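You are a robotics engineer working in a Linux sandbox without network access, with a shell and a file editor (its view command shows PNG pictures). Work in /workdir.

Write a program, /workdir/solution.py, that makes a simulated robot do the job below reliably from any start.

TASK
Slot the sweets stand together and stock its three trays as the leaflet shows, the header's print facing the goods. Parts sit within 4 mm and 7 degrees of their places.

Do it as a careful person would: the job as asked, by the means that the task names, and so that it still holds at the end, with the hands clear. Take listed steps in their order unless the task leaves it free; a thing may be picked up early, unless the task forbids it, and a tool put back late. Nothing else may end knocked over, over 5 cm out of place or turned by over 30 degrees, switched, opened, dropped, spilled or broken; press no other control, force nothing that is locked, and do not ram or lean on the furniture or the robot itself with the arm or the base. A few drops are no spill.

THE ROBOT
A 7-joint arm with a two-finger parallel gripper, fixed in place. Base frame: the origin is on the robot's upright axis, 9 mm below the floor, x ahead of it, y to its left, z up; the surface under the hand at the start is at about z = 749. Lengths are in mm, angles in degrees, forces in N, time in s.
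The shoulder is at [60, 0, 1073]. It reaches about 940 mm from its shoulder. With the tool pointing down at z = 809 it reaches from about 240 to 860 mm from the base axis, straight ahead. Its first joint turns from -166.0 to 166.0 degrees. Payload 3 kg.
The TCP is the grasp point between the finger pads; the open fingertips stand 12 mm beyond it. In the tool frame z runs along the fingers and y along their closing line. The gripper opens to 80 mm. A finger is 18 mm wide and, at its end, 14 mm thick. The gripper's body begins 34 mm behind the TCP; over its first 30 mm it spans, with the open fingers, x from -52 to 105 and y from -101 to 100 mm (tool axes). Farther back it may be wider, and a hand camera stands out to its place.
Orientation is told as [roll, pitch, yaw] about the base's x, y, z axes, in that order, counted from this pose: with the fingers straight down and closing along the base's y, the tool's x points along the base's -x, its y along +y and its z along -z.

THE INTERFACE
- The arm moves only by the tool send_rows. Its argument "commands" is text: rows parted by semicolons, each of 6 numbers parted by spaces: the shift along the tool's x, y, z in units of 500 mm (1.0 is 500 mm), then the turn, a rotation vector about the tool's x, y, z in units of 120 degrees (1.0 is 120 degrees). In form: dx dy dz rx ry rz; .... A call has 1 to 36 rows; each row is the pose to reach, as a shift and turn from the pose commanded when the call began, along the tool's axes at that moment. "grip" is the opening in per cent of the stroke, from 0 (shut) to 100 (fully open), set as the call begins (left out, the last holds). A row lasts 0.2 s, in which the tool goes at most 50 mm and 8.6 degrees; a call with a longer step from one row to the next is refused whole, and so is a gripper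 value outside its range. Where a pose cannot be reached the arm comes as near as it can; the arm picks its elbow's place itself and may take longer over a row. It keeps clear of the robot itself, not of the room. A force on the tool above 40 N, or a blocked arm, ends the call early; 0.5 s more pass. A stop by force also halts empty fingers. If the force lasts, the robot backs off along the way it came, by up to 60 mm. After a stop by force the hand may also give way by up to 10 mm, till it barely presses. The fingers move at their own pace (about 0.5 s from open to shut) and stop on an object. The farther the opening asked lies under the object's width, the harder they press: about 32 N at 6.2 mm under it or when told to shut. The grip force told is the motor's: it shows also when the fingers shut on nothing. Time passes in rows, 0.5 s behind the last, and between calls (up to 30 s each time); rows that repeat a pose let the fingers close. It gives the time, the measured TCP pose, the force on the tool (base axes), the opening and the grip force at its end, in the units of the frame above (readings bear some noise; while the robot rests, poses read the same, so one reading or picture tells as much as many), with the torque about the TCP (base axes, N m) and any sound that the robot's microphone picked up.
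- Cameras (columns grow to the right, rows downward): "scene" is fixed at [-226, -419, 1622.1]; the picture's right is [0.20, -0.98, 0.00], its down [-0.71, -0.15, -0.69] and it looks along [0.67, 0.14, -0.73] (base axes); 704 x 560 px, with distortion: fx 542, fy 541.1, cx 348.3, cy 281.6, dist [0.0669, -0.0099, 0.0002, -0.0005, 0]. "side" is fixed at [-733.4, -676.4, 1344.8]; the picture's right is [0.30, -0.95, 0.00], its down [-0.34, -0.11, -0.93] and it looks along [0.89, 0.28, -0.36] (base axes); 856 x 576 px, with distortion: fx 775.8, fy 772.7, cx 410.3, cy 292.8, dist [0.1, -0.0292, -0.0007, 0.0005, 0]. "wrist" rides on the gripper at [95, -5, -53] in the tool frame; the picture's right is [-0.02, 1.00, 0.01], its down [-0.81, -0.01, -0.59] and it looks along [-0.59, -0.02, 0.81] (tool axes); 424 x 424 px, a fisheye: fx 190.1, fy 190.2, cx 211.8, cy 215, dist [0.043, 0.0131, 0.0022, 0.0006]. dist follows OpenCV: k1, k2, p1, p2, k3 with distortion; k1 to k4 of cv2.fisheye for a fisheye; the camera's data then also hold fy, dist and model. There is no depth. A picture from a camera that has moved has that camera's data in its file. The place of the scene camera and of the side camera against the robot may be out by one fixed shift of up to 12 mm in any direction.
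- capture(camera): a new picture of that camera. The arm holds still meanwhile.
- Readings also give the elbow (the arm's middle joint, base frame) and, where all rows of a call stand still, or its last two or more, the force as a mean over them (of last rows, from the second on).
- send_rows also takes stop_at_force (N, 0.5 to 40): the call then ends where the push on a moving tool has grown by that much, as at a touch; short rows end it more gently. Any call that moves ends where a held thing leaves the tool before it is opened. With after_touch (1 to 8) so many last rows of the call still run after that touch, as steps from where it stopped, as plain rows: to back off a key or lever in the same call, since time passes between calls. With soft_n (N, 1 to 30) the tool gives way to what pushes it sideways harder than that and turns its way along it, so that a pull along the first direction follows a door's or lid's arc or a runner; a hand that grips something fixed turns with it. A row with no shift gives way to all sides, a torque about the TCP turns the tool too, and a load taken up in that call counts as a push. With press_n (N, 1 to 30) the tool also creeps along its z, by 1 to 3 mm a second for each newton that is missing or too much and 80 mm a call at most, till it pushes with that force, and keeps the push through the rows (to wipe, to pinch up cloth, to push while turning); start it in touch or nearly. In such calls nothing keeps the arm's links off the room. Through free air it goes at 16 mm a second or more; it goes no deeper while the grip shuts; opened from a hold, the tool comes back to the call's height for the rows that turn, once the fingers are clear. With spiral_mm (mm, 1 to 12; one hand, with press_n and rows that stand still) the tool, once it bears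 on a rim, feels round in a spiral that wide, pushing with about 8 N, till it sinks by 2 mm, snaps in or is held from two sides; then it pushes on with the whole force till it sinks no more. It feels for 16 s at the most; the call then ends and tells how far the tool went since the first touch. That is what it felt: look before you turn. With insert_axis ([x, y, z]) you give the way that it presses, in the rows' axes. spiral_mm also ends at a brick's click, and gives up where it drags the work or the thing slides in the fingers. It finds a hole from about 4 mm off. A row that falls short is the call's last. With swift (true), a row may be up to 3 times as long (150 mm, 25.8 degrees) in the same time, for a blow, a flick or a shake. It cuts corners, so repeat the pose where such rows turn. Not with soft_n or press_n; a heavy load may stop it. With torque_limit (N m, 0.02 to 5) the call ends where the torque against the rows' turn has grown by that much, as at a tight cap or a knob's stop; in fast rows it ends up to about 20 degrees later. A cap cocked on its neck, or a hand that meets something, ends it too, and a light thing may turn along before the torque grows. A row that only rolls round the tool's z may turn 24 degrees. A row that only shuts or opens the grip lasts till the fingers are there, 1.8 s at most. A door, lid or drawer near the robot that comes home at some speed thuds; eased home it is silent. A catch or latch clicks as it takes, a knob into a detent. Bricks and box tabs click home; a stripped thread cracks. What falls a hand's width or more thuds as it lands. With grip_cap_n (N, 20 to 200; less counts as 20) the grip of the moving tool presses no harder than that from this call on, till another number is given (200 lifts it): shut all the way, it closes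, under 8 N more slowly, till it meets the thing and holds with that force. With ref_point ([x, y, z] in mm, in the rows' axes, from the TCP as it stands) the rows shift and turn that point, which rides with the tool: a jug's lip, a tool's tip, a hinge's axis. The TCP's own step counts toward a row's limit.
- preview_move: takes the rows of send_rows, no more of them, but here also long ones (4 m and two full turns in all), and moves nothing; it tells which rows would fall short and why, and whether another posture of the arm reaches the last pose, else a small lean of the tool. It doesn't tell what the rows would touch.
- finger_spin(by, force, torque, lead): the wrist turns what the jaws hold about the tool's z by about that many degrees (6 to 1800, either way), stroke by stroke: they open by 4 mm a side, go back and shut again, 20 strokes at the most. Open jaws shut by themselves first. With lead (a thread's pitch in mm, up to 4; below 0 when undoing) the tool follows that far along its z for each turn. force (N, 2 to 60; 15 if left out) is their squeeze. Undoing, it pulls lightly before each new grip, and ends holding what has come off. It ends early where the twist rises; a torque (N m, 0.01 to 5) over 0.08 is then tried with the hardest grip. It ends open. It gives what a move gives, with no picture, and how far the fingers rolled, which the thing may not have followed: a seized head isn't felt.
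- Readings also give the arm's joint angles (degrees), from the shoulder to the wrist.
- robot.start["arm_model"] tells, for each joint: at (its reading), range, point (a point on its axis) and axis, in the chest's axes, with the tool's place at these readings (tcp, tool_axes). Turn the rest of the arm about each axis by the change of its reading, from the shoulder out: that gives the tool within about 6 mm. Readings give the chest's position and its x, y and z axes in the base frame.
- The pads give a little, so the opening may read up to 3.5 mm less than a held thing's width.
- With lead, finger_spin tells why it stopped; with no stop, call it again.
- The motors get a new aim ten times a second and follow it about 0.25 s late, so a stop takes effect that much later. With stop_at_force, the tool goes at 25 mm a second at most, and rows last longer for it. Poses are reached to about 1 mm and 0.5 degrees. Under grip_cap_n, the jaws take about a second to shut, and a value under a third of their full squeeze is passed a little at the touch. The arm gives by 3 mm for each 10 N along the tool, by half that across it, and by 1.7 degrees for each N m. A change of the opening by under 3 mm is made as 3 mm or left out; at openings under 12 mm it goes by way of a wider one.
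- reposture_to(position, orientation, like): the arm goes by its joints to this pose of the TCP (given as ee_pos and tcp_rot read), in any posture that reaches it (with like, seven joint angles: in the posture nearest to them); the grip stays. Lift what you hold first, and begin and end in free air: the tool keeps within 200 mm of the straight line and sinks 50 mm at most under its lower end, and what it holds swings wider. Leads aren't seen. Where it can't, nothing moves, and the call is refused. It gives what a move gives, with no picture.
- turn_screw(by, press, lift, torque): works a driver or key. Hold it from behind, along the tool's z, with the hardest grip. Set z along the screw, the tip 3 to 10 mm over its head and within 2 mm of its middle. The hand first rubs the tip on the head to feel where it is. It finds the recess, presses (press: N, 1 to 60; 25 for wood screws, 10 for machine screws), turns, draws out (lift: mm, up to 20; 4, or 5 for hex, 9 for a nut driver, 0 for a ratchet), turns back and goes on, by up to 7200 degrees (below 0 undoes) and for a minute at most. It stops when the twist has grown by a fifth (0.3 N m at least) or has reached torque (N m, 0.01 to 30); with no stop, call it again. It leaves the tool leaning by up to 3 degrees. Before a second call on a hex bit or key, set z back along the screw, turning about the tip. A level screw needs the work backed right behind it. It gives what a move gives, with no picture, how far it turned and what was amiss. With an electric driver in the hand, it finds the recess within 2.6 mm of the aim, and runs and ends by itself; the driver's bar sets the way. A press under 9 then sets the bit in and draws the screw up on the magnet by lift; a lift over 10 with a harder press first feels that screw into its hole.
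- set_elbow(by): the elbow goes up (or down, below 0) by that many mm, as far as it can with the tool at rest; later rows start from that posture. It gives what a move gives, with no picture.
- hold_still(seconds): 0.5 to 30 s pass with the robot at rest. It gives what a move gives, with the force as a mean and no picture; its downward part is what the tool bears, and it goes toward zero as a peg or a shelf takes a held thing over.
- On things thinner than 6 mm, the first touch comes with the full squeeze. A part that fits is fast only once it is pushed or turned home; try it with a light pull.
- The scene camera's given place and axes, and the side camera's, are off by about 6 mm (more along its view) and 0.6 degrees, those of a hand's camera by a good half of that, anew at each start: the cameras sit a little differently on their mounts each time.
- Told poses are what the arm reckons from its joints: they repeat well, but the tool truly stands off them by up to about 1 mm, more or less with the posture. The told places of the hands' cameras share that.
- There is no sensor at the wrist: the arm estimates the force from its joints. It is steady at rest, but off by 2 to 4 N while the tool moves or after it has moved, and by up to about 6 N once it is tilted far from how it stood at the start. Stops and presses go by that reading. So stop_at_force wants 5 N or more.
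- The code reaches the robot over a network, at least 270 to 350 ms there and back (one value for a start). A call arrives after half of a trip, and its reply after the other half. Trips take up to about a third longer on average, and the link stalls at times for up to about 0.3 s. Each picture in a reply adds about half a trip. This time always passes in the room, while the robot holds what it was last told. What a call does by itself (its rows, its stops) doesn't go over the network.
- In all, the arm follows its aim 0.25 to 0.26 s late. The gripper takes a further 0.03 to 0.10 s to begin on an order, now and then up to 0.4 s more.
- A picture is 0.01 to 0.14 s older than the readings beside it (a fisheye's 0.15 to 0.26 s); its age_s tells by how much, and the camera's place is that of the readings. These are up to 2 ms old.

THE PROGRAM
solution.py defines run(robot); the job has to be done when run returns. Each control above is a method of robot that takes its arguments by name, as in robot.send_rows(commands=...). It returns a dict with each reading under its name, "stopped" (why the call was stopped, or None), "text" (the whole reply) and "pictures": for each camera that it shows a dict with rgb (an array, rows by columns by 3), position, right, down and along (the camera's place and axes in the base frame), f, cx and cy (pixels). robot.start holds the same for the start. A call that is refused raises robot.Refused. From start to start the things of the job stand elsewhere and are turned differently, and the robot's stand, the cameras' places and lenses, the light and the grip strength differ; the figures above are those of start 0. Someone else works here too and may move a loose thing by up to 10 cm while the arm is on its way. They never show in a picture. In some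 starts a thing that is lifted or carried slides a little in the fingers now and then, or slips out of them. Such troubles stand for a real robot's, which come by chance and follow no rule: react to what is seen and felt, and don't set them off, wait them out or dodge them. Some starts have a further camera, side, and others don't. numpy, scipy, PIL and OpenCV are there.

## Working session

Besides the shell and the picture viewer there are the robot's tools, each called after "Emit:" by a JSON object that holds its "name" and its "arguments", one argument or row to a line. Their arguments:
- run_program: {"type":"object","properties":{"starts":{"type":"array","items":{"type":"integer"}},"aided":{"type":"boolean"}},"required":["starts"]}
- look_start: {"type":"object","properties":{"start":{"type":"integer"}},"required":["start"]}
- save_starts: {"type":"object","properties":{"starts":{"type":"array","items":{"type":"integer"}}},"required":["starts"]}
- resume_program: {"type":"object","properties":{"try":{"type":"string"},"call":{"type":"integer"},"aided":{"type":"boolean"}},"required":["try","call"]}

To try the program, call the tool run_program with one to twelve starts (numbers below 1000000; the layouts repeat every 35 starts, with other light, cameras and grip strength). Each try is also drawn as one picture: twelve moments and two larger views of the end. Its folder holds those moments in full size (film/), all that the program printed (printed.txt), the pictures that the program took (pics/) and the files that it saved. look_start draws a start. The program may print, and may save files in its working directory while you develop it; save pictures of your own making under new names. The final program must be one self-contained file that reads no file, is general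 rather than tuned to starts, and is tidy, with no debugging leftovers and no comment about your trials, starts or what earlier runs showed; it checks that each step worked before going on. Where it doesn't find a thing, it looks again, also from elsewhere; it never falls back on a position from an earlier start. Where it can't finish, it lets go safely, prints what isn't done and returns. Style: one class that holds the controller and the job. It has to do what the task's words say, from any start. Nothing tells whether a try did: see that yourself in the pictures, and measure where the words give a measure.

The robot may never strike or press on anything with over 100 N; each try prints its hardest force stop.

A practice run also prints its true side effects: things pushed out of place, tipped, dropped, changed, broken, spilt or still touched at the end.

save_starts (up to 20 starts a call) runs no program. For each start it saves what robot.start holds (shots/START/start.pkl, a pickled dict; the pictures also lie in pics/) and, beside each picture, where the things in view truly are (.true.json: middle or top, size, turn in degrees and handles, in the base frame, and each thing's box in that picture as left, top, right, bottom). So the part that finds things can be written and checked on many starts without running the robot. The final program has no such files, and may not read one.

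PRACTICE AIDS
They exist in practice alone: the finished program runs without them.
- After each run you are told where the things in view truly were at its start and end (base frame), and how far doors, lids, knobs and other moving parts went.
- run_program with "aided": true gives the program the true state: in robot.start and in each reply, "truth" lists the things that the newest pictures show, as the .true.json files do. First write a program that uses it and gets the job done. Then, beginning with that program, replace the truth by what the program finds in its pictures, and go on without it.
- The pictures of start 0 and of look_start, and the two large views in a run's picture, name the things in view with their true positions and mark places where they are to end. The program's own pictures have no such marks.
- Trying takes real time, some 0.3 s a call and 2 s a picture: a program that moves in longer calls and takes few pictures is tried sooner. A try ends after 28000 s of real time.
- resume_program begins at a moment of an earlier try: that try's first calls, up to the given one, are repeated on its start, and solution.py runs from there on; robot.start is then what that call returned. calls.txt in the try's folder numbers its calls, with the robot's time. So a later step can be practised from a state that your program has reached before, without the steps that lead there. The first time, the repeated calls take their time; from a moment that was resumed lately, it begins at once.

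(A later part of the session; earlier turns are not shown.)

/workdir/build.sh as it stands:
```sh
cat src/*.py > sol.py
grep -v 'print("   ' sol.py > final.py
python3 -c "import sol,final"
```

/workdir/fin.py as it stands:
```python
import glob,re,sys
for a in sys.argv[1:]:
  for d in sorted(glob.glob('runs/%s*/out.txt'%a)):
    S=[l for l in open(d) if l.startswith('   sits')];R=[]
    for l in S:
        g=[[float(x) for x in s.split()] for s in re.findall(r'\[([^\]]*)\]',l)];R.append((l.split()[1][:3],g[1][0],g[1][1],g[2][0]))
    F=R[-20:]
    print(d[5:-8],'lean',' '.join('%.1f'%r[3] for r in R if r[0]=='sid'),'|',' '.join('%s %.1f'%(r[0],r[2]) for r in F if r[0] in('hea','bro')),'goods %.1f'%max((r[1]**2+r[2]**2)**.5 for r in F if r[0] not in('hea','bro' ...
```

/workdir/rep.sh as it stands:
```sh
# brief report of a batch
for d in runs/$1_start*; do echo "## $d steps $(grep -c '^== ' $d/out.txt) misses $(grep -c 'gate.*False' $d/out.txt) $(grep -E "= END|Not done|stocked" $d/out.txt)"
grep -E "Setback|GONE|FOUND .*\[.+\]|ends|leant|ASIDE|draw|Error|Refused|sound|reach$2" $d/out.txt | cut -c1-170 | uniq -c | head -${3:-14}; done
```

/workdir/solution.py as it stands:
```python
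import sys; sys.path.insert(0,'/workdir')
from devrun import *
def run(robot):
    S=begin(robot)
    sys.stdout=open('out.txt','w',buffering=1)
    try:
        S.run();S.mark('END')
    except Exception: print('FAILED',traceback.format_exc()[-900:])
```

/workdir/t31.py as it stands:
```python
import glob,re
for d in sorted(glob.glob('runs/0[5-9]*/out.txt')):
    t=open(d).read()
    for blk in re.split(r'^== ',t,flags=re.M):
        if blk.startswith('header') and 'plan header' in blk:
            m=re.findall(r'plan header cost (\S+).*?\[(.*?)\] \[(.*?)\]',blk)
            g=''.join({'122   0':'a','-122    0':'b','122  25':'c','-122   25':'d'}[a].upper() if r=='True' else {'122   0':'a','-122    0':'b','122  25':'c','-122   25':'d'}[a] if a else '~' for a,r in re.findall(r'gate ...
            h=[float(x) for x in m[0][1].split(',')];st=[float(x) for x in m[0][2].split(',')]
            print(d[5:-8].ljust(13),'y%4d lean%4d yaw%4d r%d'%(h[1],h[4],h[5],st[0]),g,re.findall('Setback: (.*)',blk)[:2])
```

Emit:
{"name": "run_program", "arguments": {
  "starts": [220,221,222,223,224,225,226,227,228,229],
  "aided": true
}}

```text
start 220: the program ran to its end; ended at 1211 s after 516 calls; force stops 0; side effects: none; picture: runs/057_start220/film.png
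truly, at the start (base frame, mm): side board middle [703.0, 552.0, 825.0], turned 12.0 degrees; side board middle [735.0, 559.0, 825.0], turned 12.0 degrees; white stand tray middle [410.0, 540.0, 747.0], turned -90.0 degrees; mint gum pack middle [560.0, -180.0, 765.0], turned 156.0 degrees; mint gum pack middle [731.0, -59.0, 765.0], turned -160.0 degrees; lemon drop pack middle [783.0, 126.0, 765.0], turned -91.0 degrees; cherry drop pack middle [636.0, -307.0, 765.0], turned 167.0 degrees; cherry drop pack middle [789.0, -101.0, 765.0], turned 105.0 degrees; black stand tray middle [306.0, 527.0, 747.0], turned -81.0 degrees; hazelnut tube middle [717.0, 334.0, 772.0], turned -175.0 degrees; peanut tube middle [756.0, -196.0, 772.0], turned 48.0 degrees; raisin tube middle [777.0, 61.0, 772.0], turned 1.0 degrees; peanut tube middle [600.0, -118.0, 772.0], turned 83.0 degrees; hazelnut tube middle [542.0, -42.0, 772.0], turned -134.0 degrees; brown stand tray middle [522.0, 586.0, 747.0], turned -81.0 degrees; rose delight pack middle [486.0, 22.0, 772.0], turned 117.0 degrees
truly, at the end (base frame, mm): side board middle [574.0, 131.0, 824.0], turned -85.0 degrees; side board middle [554.0, 357.0, 824.0], turned -85.0 degrees; white stand tray middle [503.0, 239.0, 775.0], turned -85.0 degrees; mint gum pack middle [500.0, 281.0, 797.0], turned -85.0 degrees; mint gum pack middle [497.0, 323.0, 797.0], turned -85.0 degrees; lemon drop pack middle [503.0, 240.0, 797.0], turned -85.0 degrees; cherry drop pack middle [506.0, 197.0, 797.0], turned -85.0 degrees; cherry drop pack middle [511.0, 156.0, 797.0], turned -85.0 degrees; black stand tray middle [551.0, 243.0, 803.0], turned -85.0 degrees; hazelnut tube middle [558.0, 159.0, 833.0], turned 70.0 degrees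; peanut tube middle [547.0, 285.0, 833.0], turned 103.0 degrees; raisin tube middle [550.0, 243.0, 833.0], turned 147.0 degrees; peanut tube middle [554.0, 201.0, 833.0], turned 58.0 degrees; hazelnut tube middle [543.0, 326.0, 833.0], turned -119.0 degrees; brown stand tray middle [599.0, 247.0, 830.0], turned -85.0 degrees; rose delight pack middle [606.0, 169.0, 860.0], turned 95.0 degrees

start 221: the program ran to its end; ended at 1235 s after 529 calls; force stops 0; side effects: none; picture: runs/057_start221/film.png
truly, at the start (base frame, mm): side board middle [231.0, 793.0, 825.0], turned 46.0 degrees; side board middle [255.0, 818.0, 825.0], turned 46.0 degrees; white stand tray middle [34.0, 590.0, 742.0], turned -36.0 degrees; mint gum pack middle [533.0, 618.0, 761.0], turned 63.0 degrees; mint gum pack middle [811.0, 216.0, 761.0], turned 122.0 degrees; lemon drop pack middle [562.0, 398.0, 761.0], turned -105.0 degrees; cherry drop pack middle [558.0, 102.0, 761.0], turned 170.0 degrees; cherry drop pack middle [337.0, 370.0, 761.0], turned -89.0 degrees; black stand tray middle [141.0, 733.0, 742.0], turned -28.0 degrees; hazelnut tube middle [631.0, 240.0, 769.0], turned 87.0 degrees; peanut tube middle [724.0, 389.0, 769.0], turned -140.0 degrees; raisin tube middle [684.0, 125.0, 769.0], turned 166.0 degrees; peanut tube middle [765.0, 323.0, 769.0], turned -140.0 degrees; hazelnut tube middle [653.0, 73.0, 769.0], turned -85.0 degrees; brown stand tray middle [50.0, 688.0, 742.0], turned 147.0 degrees; rose delight pack middle [535.0, 273.0, 768.0], turned -144.0 degrees
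truly, at the end (base frame, mm): side board middle [497.0, 456.0, 824.0], turned -41.0 degrees; side board middle [316.0, 614.0, 824.0], turned -41.0 degrees; white stand tray middle [364.0, 487.0, 771.0], turned -41.0 degrees; mint gum pack middle [297.0, 546.0, 796.0], turned 139.0 degrees; mint gum pack middle [330.0, 516.0, 796.0], turned -40.0 degrees; lemon drop pack middle [363.0, 486.0, 796.0], turned -41.0 degrees; cherry drop pack middle [397.0, 458.0, 796.0], turned -41.0 degrees; cherry drop pack middle [431.0, 429.0, 796.0], turned -41.0 degrees; black stand tray middle [398.0, 525.0, 801.0], turned -41.0 degrees; hazelnut tube middle [331.0, 582.0, 833.0], turned 136.0 degrees; peanut tube middle [365.0, 553.0, 833.0], turned -80.0 degrees; raisin tube middle [397.0, 525.0, 833.0], turned 165.0 degrees; peanut tube middle [431.0, 495.0, 833.0], turned -72.0 degrees; hazelnut tube middle [464.0, 466.0, 833.0], turned 4.0 degrees; brown stand tray middle [432.0, 563.0, 830.0], turned 139.0 degrees; rose delight pack middle [370.0, 619.0, 862.0], turned 139.0 degrees

start 222: the program ran to its end; ended at 1168 s after 496 calls; force stops 0; side effects: none; picture: runs/057_start222/film.png
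truly, at the start (base frame, mm): side board middle [445.0, 588.0, 836.0], turned 23.0 degrees; side board middle [475.0, 601.0, 836.0], turned 23.0 degrees; white stand tray middle [124.0, 419.0, 756.0], turned -55.0 degrees; mint gum pack middle [653.0, 229.0, 775.0], turned 112.0 degrees; mint gum pack middle [527.0, 49.0, 775.0], turned 173.0 degrees; lemon drop pack middle [586.0, 166.0, 775.0], turned -154.0 degrees; cherry drop pack middle [686.0, 110.0, 775.0], turned 93.0 degrees; cherry drop pack middle [657.0, -26.0, 775.0], turned -47.0 degrees; black stand tray middle [211.0, 529.0, 756.0], turned -63.0 degrees; hazelnut tube middle [687.0, -110.0, 782.0], turned 38.0 degrees; peanut tube middle [637.0, 60.0, 782.0], turned -51.0 degrees; raisin tube middle [743.0, -61.0, 782.0], turned 140.0 degrees; peanut tube middle [635.0, 286.0, 782.0], turned -116.0 degrees; hazelnut tube middle [375.0, 75.0, 782.0], turned 72.0 degrees; brown stand tray middle [256.0, 602.0, 756.0], turned -62.0 degrees; rose delight pack middle [377.0, 138.0, 782.0], turned -146.0 degrees
truly, at the end (base frame, mm): side board middle [363.0, 429.0, 835.0], turned 126.0 degrees; side board middle [499.0, 243.0, 835.0], turned 126.0 degrees; white stand tray middle [481.0, 373.0, 785.0], turned -54.0 degrees; mint gum pack middle [506.0, 339.0, 808.0], turned 126.0 degrees; mint gum pack middle [530.0, 305.0, 808.0], turned 126.0 degrees; lemon drop pack middle [482.0, 373.0, 808.0], turned -55.0 degrees; cherry drop pack middle [432.0, 441.0, 808.0], turned 126.0 degrees; cherry drop pack middle [456.0, 408.0, 808.0], turned 126.0 degrees; black stand tray middle [441.0, 343.0, 813.0], turned -54.0 degrees; hazelnut tube middle [491.0, 274.0, 843.0], turned -126.0 degrees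; peanut tube middle [466.0, 309.0, 843.0], turned 25.0 degrees; raisin tube middle [441.0, 343.0, 843.0], turned -125.0 degrees; peanut tube middle [416.0, 377.0, 843.0], turned -71.0 degrees; hazelnut tube middle [391.0, 412.0, 843.0], turned 108.0 degrees; brown stand tray middle [401.0, 314.0, 841.0], turned -54.0 degrees; rose delight pack middle [448.0, 251.0, 871.0], turned -52.0 degrees

start 223: the program ran to its end; ended at 1240 s after 546 calls; force stops 0; side effects: none; picture: runs/057_start223/film.png
truly, at the start (base frame, mm): side board middle [262.0, 674.0, 832.0], turned 47.0 degrees; side board middle [284.0, 698.0, 832.0], turned 47.0 degrees; white stand tray middle [209.0, 626.0, 753.0], turned -44.0 degrees; mint gum pack middle [748.0, 241.0, 771.0], turned -6.0 degrees; mint gum pack middle [520.0, -91.0, 771.0], turned -171.0 degrees; lemon drop pack middle [584.0, 70.0, 771.0], turned -161.0 degrees; cherry drop pack middle [554.0, 115.0, 771.0], turned 25.0 degrees; cherry drop pack middle [636.0, 246.0, 771.0], turned -143.0 degrees; black stand tray middle [73.0, 530.0, 753.0], turned -56.0 degrees; hazelnut tube middle [741.0, 79.0, 778.0], turned 109.0 degrees; peanut tube middle [382.0, 123.0, 778.0], turned -151.0 degrees; raisin tube middle [662.0, 70.0, 778.0], turned 93.0 degrees; peanut tube middle [752.0, 197.0, 778.0], turned -142.0 degrees; hazelnut tube middle [602.0, 355.0, 778.0], turned 33.0 degrees; brown stand tray middle [131.0, 574.0, 753.0], turned -58.0 degrees; rose delight pack middle [827.0, 109.0, 778.0], turned 172.0 degrees
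truly, at the end (base frame, mm): side board middle [492.0, 371.0, 831.0], turned -6.0 degrees; side board middle [264.0, 395.0, 831.0], turned -6.0 degrees; white stand tray middle [372.0, 322.0, 781.0], turned 174.0 degrees; mint gum pack middle [330.0, 326.0, 804.0], turned -6.0 degrees; mint gum pack middle [288.0, 330.0, 804.0], turned -6.0 degrees; lemon drop pack middle [373.0, 321.0, 804.0], turned 174.0 degrees; cherry drop pack middle [457.0, 313.0, 804.0], turned -6.0 degrees; cherry drop pack middle [415.0, 317.0, 804.0], turned 174.0 degrees; black stand tray middle [377.0, 370.0, 809.0], turned 174.0 degrees; hazelnut tube middle [293.0, 378.0, 839.0], turned 153.0 degrees; peanut tube middle [420.0, 365.0, 839.0], turned -106.0 degrees; raisin tube middle [377.0, 369.0, 839.0], turned 130.0 degrees; peanut tube middle [336.0, 374.0, 839.0], turned -27.0 degrees; hazelnut tube middle [462.0, 361.0, 839.0], turned 137.0 degrees; brown stand tray middle [382.0, 418.0, 837.0], turned 174.0 degrees; rose delight pack middle [460.0, 410.0, 867.0], turned 175.0 degrees

start 224: the program ran to its end; ended at 1191 s after 529 calls; force stops 0; side effects: none; picture: runs/057_start224/film.png
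truly, at the start (base frame, mm): side board middle [487.0, 563.0, 836.0], turned 34.0 degrees; side board middle [515.0, 582.0, 836.0], turned 34.0 degrees; white stand tray middle [216.0, 527.0, 754.0], turned -61.0 degrees; mint gum pack middle [663.0, 5.0, 773.0], turned -45.0 degrees; mint gum pack middle [715.0, -160.0, 773.0], turned -28.0 degrees; lemon drop pack middle [557.0, -155.0, 773.0], turned -123.0 degrees; cherry drop pack middle [340.0, 143.0, 773.0], turned 84.0 degrees; cherry drop pack middle [789.0, -115.0, 773.0], turned 68.0 degrees; black stand tray middle [126.0, 506.0, 754.0], turned -66.0 degrees; hazelnut tube middle [707.0, 175.0, 781.0], turned -76.0 degrees; peanut tube middle [722.0, -4.0, 781.0], turned 166.0 degrees; raisin tube middle [419.0, -7.0, 781.0], turned -99.0 degrees; peanut tube middle [487.0, 87.0, 781.0], turned 27.0 degrees; hazelnut tube middle [350.0, 218.0, 781.0], turned -149.0 degrees; brown stand tray middle [290.0, 583.0, 754.0], turned -70.0 degrees; rose delight pack middle [588.0, 17.0, 780.0], turned 56.0 degrees
truly, at the end (base frame, mm): side board middle [492.0, 155.0, 835.0], turned -81.0 degrees; side board middle [454.0, 387.0, 835.0], turned -81.0 degrees; white stand tray middle [410.0, 261.0, 783.0], turned -81.0 degrees; mint gum pack middle [397.0, 347.0, 807.0], turned -81.0 degrees; mint gum pack middle [403.0, 304.0, 807.0], turned 99.0 degrees; lemon drop pack middle [410.0, 261.0, 807.0], turned -81.0 degrees; cherry drop pack middle [424.0, 175.0, 807.0], turned 99.0 degrees; cherry drop pack middle [417.0, 217.0, 807.0], turned 98.0 degrees; black stand tray middle [460.0, 269.0, 812.0], turned -81.0 degrees; hazelnut tube middle [474.0, 183.0, 844.0], turned 154.0 degrees; peanut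 tube middle [453.0, 311.0, 844.0], turned -145.0 degrees; raisin tube middle [460.0, 270.0, 844.0], turned 50.0 degrees; peanut tube middle [467.0, 227.0, 844.0], turned -123.0 degrees; hazelnut tube middle [447.0, 355.0, 844.0], turned -150.0 degrees; brown stand tray middle [510.0, 277.0, 841.0], turned -81.0 degrees; rose delight pack middle [497.0, 357.0, 872.0], turned -81.0 degrees

start 225: the program ran to its end; ended at 1280 s after 554 calls; force stops 0; side effects: none; picture: runs/057_start225/film.png
truly, at the start (base frame, mm): side board middle [450.0, 706.0, 820.0], turned 17.0 degrees; side board middle [481.0, 715.0, 820.0], turned 17.0 degrees; white stand tray middle [239.0, 621.0, 742.0], turned 130.0 degrees; mint gum pack middle [599.0, -6.0, 760.0], turned -40.0 degrees; mint gum pack middle [646.0, 64.0, 760.0], turned -73.0 degrees; lemon drop pack middle [682.0, 445.0, 760.0], turned 135.0 degrees; cherry drop pack middle [750.0, 152.0, 760.0], turned 139.0 degrees; cherry drop pack middle [685.0, 11.0, 760.0], turned -152.0 degrees; black stand tray middle [328.0, 650.0, 742.0], turned -42.0 degrees; hazelnut tube middle [759.0, 226.0, 768.0], turned 21.0 degrees; peanut tube middle [786.0, 82.0, 768.0], turned -151.0 degrees; raisin tube middle [424.0, 218.0, 768.0], turned -102.0 degrees; peanut tube middle [514.0, 160.0, 768.0], turned -178.0 degrees; hazelnut tube middle [388.0, 291.0, 768.0], turned 37.0 degrees; brown stand tray middle [151.0, 583.0, 742.0], turned 132.0 degrees; rose delight pack middle [612.0, 500.0, 767.0], turned -49.0 degrees
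truly, at the end (base frame, mm): side board middle [551.0, 299.0, 819.0], turned -61.0 degrees; side board middle [442.0, 497.0, 820.0], turned -61.0 degrees; white stand tray middle [442.0, 369.0, 770.0], turned 119.0 degrees; mint gum pack middle [422.0, 406.0, 793.0], turned 119.0 degrees; mint gum pack middle [402.0, 442.0, 793.0], turned -61.0 degrees; lemon drop pack middle [442.0, 369.0, 793.0], turned -61.0 degrees; cherry drop pack middle [483.0, 297.0, 793.0], turned -61.0 degrees; cherry drop pack middle [462.0, 333.0, 793.0], turned -61.0 degrees; black stand tray middle [485.0, 392.0, 798.0], turned -61.0 degrees; hazelnut tube middle [445.0, 465.0, 828.0], turned 39.0 degrees; peanut tube middle [465.0, 429.0, 828.0], turned -92.0 degrees; raisin tube middle [485.0, 392.0, 828.0], turned 117.0 degrees; peanut tube middle [505.0, 356.0, 828.0], turned 151.0 degrees; hazelnut tube middle [526.0, 319.0, 828.0], turned 66.0 degrees; brown stand tray middle [528.0, 415.0, 826.0], turned 119.0 degrees; rose delight pack middle [490.0, 483.0, 855.0], turned 119.0 degrees

start 226: the program ran to its end; ended at 1401 s after 596 calls; force stops 0; side effects: none; picture: runs/057_start226/film.png
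truly, at the start (base frame, mm): side board middle [151.0, 758.0, 827.0], turned 75.0 degrees; side board middle [159.0, 789.0, 827.0], turned 75.0 degrees; white stand tray middle [26.0, 705.0, 747.0], turned -36.0 degrees; mint gum pack middle [721.0, 188.0, 766.0], turned 31.0 degrees; mint gum pack middle [447.0, 551.0, 766.0], turned -142.0 degrees; lemon drop pack middle [508.0, 143.0, 766.0], turned 167.0 degrees; cherry drop pack middle [677.0, 409.0, 766.0], turned -29.0 degrees; cherry drop pack middle [497.0, 68.0, 766.0], turned -157.0 degrees; black stand tray middle [129.0, 392.0, 747.0], turned 143.0 degrees; hazelnut tube middle [528.0, 347.0, 773.0], turned -58.0 degrees; peanut tube middle [475.0, 425.0, 773.0], turned -124.0 degrees; raisin tube middle [614.0, 257.0, 773.0], turned 42.0 degrees; peanut tube middle [474.0, 202.0, 773.0], turned -45.0 degrees; hazelnut tube middle [373.0, 312.0, 773.0], turned -2.0 degrees; brown stand tray middle [-87.0, 636.0, 747.0], turned 157.0 degrees; rose delight pack middle [494.0, 696.0, 773.0], turned 76.0 degrees
truly, at the end (base frame, mm): side board middle [334.0, 435.0, 826.0], turned -40.0 degrees; side board middle [159.0, 582.0, 826.0], turned -40.0 degrees; white stand tray middle [207.0, 461.0, 776.0], turned -40.0 degrees; mint gum pack middle [143.0, 517.0, 798.0], turned 140.0 degrees; mint gum pack middle [175.0, 488.0, 798.0], turned 140.0 degrees; lemon drop pack middle [207.0, 462.0, 798.0], turned -40.0 degrees; cherry drop pack middle [272.0, 408.0, 798.0], turned 140.0 degrees; cherry drop pack middle [239.0, 435.0, 798.0], turned -40.0 degrees; black stand tray middle [238.0, 499.0, 804.0], turned 140.0 degrees; hazelnut tube middle [174.0, 553.0, 834.0], turned -18.0 degrees;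 peanut tube middle [270.0, 471.0, 834.0], turned 36.0 degrees; raisin tube middle [238.0, 499.0, 834.0], turned 32.0 degrees; peanut tube middle [207.0, 526.0, 834.0], turned -5.0 degrees; hazelnut tube middle [303.0, 444.0, 834.0], turned -122.0 degrees; brown stand tray middle [270.0, 536.0, 832.0], turned 140.0 degrees; rose delight pack middle [210.0, 587.0, 862.0], turned -40.0 degrees

start 227: the program ran to its end; ended at 1216 s after 529 calls; force stops 0; side effects: none; picture: runs/057_start227/film.png
truly, at the start (base frame, mm): side board middle [511.0, 594.0, 823.0], turned 27.0 degrees; side board middle [540.0, 609.0, 823.0], turned 27.0 degrees; white stand tray middle [236.0, 590.0, 743.0], turned -37.0 degrees; mint gum pack middle [667.0, 444.0, 761.0], turned 52.0 degrees; mint gum pack middle [639.0, -112.0, 761.0], turned -66.0 degrees; lemon drop pack middle [396.0, 152.0, 761.0], turned 49.0 degrees; cherry drop pack middle [753.0, 1.0, 761.0], turned -32.0 degrees; cherry drop pack middle [370.0, 226.0, 761.0], turned 128.0 degrees; black stand tray middle [359.0, 623.0, 743.0], turned 125.0 degrees; hazelnut tube middle [908.0, 36.0, 769.0], turned -123.0 degrees; peanut tube middle [727.0, 83.0, 769.0], turned -153.0 degrees; raisin tube middle [450.0, 66.0, 769.0], turned 81.0 degrees; peanut tube middle [760.0, 252.0, 769.0], turned 83.0 degrees; hazelnut tube middle [579.0, 6.0, 769.0], turned 137.0 degrees; brown stand tray middle [239.0, 441.0, 743.0], turned -53.0 degrees; rose delight pack middle [656.0, -211.0, 769.0], turned 2.0 degrees
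truly, at the end (base frame, mm): side board middle [578.0, 213.0, 822.0], turned -64.0 degrees; side board middle [477.0, 422.0, 822.0], turned -64.0 degrees; white stand tray middle [472.0, 291.0, 771.0], turned -64.0 degrees; mint gum pack middle [436.0, 367.0, 795.0], turned -64.0 degrees; mint gum pack middle [454.0, 328.0, 795.0], turned 116.0 degrees; lemon drop pack middle [471.0, 290.0, 795.0], turned 115.0 degrees; cherry drop pack middle [490.0, 252.0, 795.0], turned 116.0 degrees; cherry drop pack middle [508.0, 214.0, 795.0], turned 116.0 degrees; black stand tray middle [516.0, 312.0, 800.0], turned 116.0 degrees; hazelnut tube middle [552.0, 235.0, 830.0], turned -48.0 degrees; peanut tube middle [497.0, 351.0, 830.0], turned -128.0 degrees; raisin tube middle [516.0, 312.0, 830.0], turned -122.0 degrees; peanut tube middle [534.0, 274.0, 830.0], turned -101.0 degrees; hazelnut tube middle [479.0, 388.0, 830.0], turned -178.0 degrees; brown stand tray middle [560.0, 333.0, 828.0], turned -64.0 degrees; rose delight pack middle [526.0, 405.0, 858.0], turned -65.0 degrees

start 228: the program ran to its end; ended at 1435 s after 581 calls; force stops 0; side effects: none; picture: runs/057_start228/film.png
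truly, at the start (base frame, mm): side board middle [608.0, 388.0, 824.0], turned 6.0 degrees; side board middle [641.0, 391.0, 824.0], turned 6.0 degrees; white stand tray middle [245.0, 383.0, 746.0], turned -81.0 degrees; mint gum pack middle [687.0, -67.0, 764.0], turned -1.0 degrees; mint gum pack middle [385.0, -106.0, 764.0], turned 86.0 degrees; lemon drop pack middle [488.0, -208.0, 764.0], turned 46.0 degrees; cherry drop pack middle [505.0, -273.0, 764.0], turned 159.0 degrees; cherry drop pack middle [317.0, 67.0, 764.0], turned -24.0 degrees; black stand tray middle [444.0, 472.0, 746.0], turned 104.0 degrees; hazelnut tube middle [557.0, -457.0, 771.0], turned 23.0 degrees; peanut tube middle [542.0, -360.0, 771.0], turned -135.0 degrees; raisin tube middle [473.0, -430.0, 771.0], turned 166.0 degrees; peanut tube middle [472.0, -97.0, 771.0], turned -131.0 degrees; hazelnut tube middle [722.0, 199.0, 771.0], turned -4.0 degrees; brown stand tray middle [354.0, 378.0, 746.0], turned -78.0 degrees; rose delight pack middle [670.0, 28.0, 771.0], turned -148.0 degrees
truly, at the end (base frame, mm): side board middle [453.0, 211.0, 823.0], turned 106.0 degrees; side board middle [513.0, -7.0, 823.0], turned 106.0 degrees; white stand tray middle [542.0, 119.0, 774.0], turned 106.0 degrees; mint gum pack middle [565.0, 39.0, 796.0], turned -75.0 degrees; mint gum pack middle [553.0, 78.0, 796.0], turned 105.0 degrees; lemon drop pack middle [543.0, 119.0, 796.0], turned -75.0 degrees; cherry drop pack middle [531.0, 159.0, 796.0], turned -75.0 degrees; cherry drop pack middle [520.0, 200.0, 796.0], turned 105.0 degrees; black stand tray middle [496.0, 106.0, 802.0], turned -74.0 degrees; hazelnut tube middle [473.0, 186.0, 832.0], turned 128.0 degrees;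 peanut tube middle [507.0, 65.0, 832.0], turned -29.0 degrees; raisin tube middle [496.0, 106.0, 832.0], turned -79.0 degrees; peanut tube middle [484.0, 147.0, 832.0], turned -146.0 degrees; hazelnut tube middle [519.0, 25.0, 832.0], turned 162.0 degrees; brown stand tray middle [449.0, 92.0, 829.0], turned 106.0 degrees; rose delight pack middle [469.0, 17.0, 859.0], turned -75.0 degrees

start 229: the program ran to its end; ended at 1115 s after 479 calls; force stops 0; side effects: none; picture: runs/057_start229/film.png
truly, at the start (base frame, mm): side board middle [181.0, 736.0, 826.0], turned 42.0 degrees; side board middle [206.0, 758.0, 826.0], turned 42.0 degrees; white stand tray middle [45.0, 481.0, 746.0], turned -39.0 degrees; mint gum pack middle [510.0, 257.0, 765.0], turned 104.0 degrees; mint gum pack middle [735.0, 85.0, 765.0], turned -78.0 degrees; lemon drop pack middle [789.0, 195.0, 765.0], turned 178.0 degrees; cherry drop pack middle [627.0, 298.0, 765.0], turned 102.0 degrees; cherry drop pack middle [534.0, 158.0, 765.0], turned 23.0 degrees; black stand tray middle [84.0, 709.0, 746.0], turned 149.0 degrees; hazelnut tube middle [663.0, 451.0, 772.0], turned 25.0 degrees; peanut tube middle [692.0, -58.0, 772.0], turned -29.0 degrees; raisin tube middle [249.0, 371.0, 772.0], turned 92.0 degrees; peanut tube middle [632.0, 40.0, 772.0], turned -61.0 degrees; hazelnut tube middle [632.0, 226.0, 772.0], turned 65.0 degrees; brown stand tray middle [53.0, 595.0, 746.0], turned 140.0 degrees; rose delight pack middle [720.0, 297.0, 772.0], turned -102.0 degrees
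truly, at the end (base frame, mm): side board middle [500.0, 372.0, 825.0], turned -44.0 degrees; side board middle [334.0, 531.0, 825.0], turned -44.0 degrees; white stand tray middle [373.0, 407.0, 775.0], turned -44.0 degrees; mint gum pack middle [342.0, 437.0, 798.0], turned 136.0 degrees; mint gum pack middle [312.0, 467.0, 798.0], turned -44.0 degrees; lemon drop pack middle [373.0, 408.0, 798.0], turned -44.0 degrees; cherry drop pack middle [434.0, 349.0, 798.0], turned -44.0 degrees; cherry drop pack middle [404.0, 378.0, 798.0], turned 137.0 degrees; black stand tray middle [407.0, 442.0, 803.0], turned 136.0 degrees; hazelnut tube middle [469.0, 384.0, 833.0], turned -78.0 degrees; peanut tube middle [377.0, 472.0, 833.0], turned 68.0 degrees; raisin tube middle [407.0, 443.0, 833.0], turned -141.0 degrees; peanut tube middle [438.0, 413.0, 833.0], turned 26.0 degrees; hazelnut tube middle [346.0, 502.0, 833.0], turned 102.0 degrees; brown stand tray middle [442.0, 477.0, 831.0], turned 136.0 degrees; rose delight pack middle [499.0, 423.0, 861.0], turned -44.0 degrees
```

```bash
cd /workdir && sh rep.sh 057; python3 fin.py 057; sed -i 's/0\[2-4\]/0[5-9]/' t31.py; python3 t31.py | grep 057
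```

```text
## runs/057_start220 steps 23 misses 0 The stand is built and stocked.
== END @516 t=1211 cpu=162
      1    draw [-29. -24.   0.   0.   0. -22.] 80
      1 GONE [('black tray', [306.0, 528.0])] 152
      1 Setback: things have moved round the black tray
      1 GONE [('black tray', [306.0, 528.0])] 162
      1 FOUND True [('black tray', [351.1, 495.1, 737.3, 0.0, 0.0, 9.2])]
## runs/057_start221 steps 23 misses 2 The stand is built and stocked.
== END @529 t=1235 cpu=148
      1    draw [ 20. -32.   0.   0.   0.  -0.] 56
      1 ASIDE mint pack True
      1 GONE [('black tray', [141.0, 732.0])] 162
      1 Setback: things have moved round the black tray
      1 GONE [('black tray', [141.0, 732.0])] 172
      1 FOUND True [('black tray', [75.9, 807.6, 731.6, 0.0, 0.0, 60.7])]
## runs/057_start222 steps 23 misses 0 The stand is built and stocked.
== END @496 t=1167 cpu=142
      1    ends [-0.1 11.8]
      1 ASIDE rose pack True
## runs/057_start223 steps 24 misses 3 The stand is built and stocked.
== END @546 t=1240 cpu=152
      1    leant 3.9
      1 Setback: the raisin tube slipped out
      1 FOUND True [('raisin tube', [629.4, 98.4, 759.0, -179.8, 89.9, 48.4])]
      1 ASIDE raisin tube True
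## runs/057_start224 steps 22 misses 1 The stand is built and stocked.
== END @529 t=1191 cpu=147
      1    leant -3.6
      1    leant 1.9
      1    leant -3.1
## runs/057_start225 steps 22 misses 3 The stand is built and stocked.
== END @554 t=1280 cpu=162
      1 ASIDE rose pack True
      1 ASIDE lemon pack True
      1    leant 2.2
      1    leant 2.5
      1    leant 2.2
## runs/057_start226 steps 22 misses 0 The stand is built and stocked.
== END @596 t=1401 cpu=201
      1    draw [ -5. -38.   0.   0.   0.   0.] 34
      1 ASIDE rose pack True
      1    leant -2.3
      1    leant 3.6
      1    leant 2.3
      1    leant 2.2
      1    leant 1.9
## runs/057_start227 steps 23 misses 3 The stand is built and stocked.
== END @529 t=1216 cpu=148
      1 ASIDE mint pack True
      1    leant -2.0
      1 GONE [('white tray', [236.0, 591.0])] 131
      1 Setback: things have moved round the white tray
      1 GONE [('white tray', [236.0, 591.0])] 141
      1 FOUND True [('white tray', [208.2, 650.6, 732.5, 0.0, 0.0, 52.6])]
## runs/057_start228 steps 26 misses 0 The stand is built and stocked.
== END @581 t=1435 cpu=157
      1 ASIDE cherry pack True
      1 Setback: the pistachio pack slipped out
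      1 FOUND True [('pistachio pack', [620.6, -238.4, 735.6, 0.0, 0.0, 151.2])]
      1 Setback: the rose pack slipped out
      1 FOUND True [('rose pack', [566.8, -67.1, 750.8, -33.1, 89.7, 12.6])]
      2 ASIDE rose pack True
## runs/057_start229 steps 22 misses 2 The stand is built and stocked.
== END @479 t=1115 cpu=149
057_start220 lean -0.1 -0.1 -0.1 | hea 1.3 goods 1.6
057_start221 lean 0.2 -0.1 0.3 | hea -1.5 goods 1.8
057_start222 lean 0.7 0.1 0.7 | hea 0.9 goods 3.5
057_start223 lean 0.2 -1.2 0.4 -0.6 0.6 | hea 0.5 goods 2.4
057_start224 lean 1.1 0.3 -0.6 0.6 -0.0 0.7 | hea 0.0 goods 1.5
057_start225 lean 0.2 -0.6 0.4 | hea -0.0 goods 1.8
057_start226 lean 0.7 0.1 -0.4 0.4 | hea 1.6 goods 1.5
057_start227 lean 0.7 0.2 -0.1 0.4 | hea -0.1 goods 1.3
057_start228 lean 0.1 -0.7 0.3 | hea 0.1 goods 1.3
057_start229 lean -0.1 0.1 -0.1 | hea -0.7 goods 1.6
057_start220  y  55 lean -20 yaw -90 r822 A~BCD []
057_start221  y  88 lean  10 yaw  90 r809 ~ABCD []
057_start222  y -28 lean   0 yaw -90 r773 ABCD []
057_start223  y -28 lean   0 yaw -90 r775 AB~CD []
057_start224  y  28 lean   0 yaw  90 r763 AB~C~D []
057_start225  y  55 lean -12 yaw -90 r818 AB~C~dD~ []
057_start226  y  28 lean   0 yaw  90 r792 AB~CD~ []
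057_start227  y  56 lean   0 yaw  90 r785 ABC~D []
057_start228  y -27 lean   0 yaw -90 r742 AB~CD []
057_start229  y  28 lean   0 yaw -90 r783 ABCD []
```

```bash
cd /workdir && sh build.sh && cp final.py solution.py && wc -l final.py && ls
```

```text
1953 final.py
__pycache__
build.sh
cases.pkl
clouds.pkl
common.py
dev.py
devrun.py
ed.py
fin.py
final.py
fit2.pkl
fit2b.pkl
gates.py
hd.sh
m.py
meas.py
mode
off.py
pics
rec_cases.txt
rep.sh
runs
shots
sim.py
sm.sh
sol.py
solution.py
src
start0
stub_drop.py
stub_drop2.py
stub_drop3.py
stub_full.py
stub_hd.py
stub_lay.py
stub_part.py
stub_rec.py
stub_res.py
stub_slip.py
t1.py
t10.py
t11.py
t12.py
t13.py
t14.py
t15.py
t16.py
t17.py
t18.py
t19.py
t2.py
t20.py
t21.py
t22.py
t23.py
t24.py
t25.py
t25a.py
t26.py
t27.py
t28.py
t29.py
t3.py
t30.py
t31.py
t32.py
t33.py
t34.py
t4.py
t5.py
t6.py
t7.py
t8.py
t9.py
v
```

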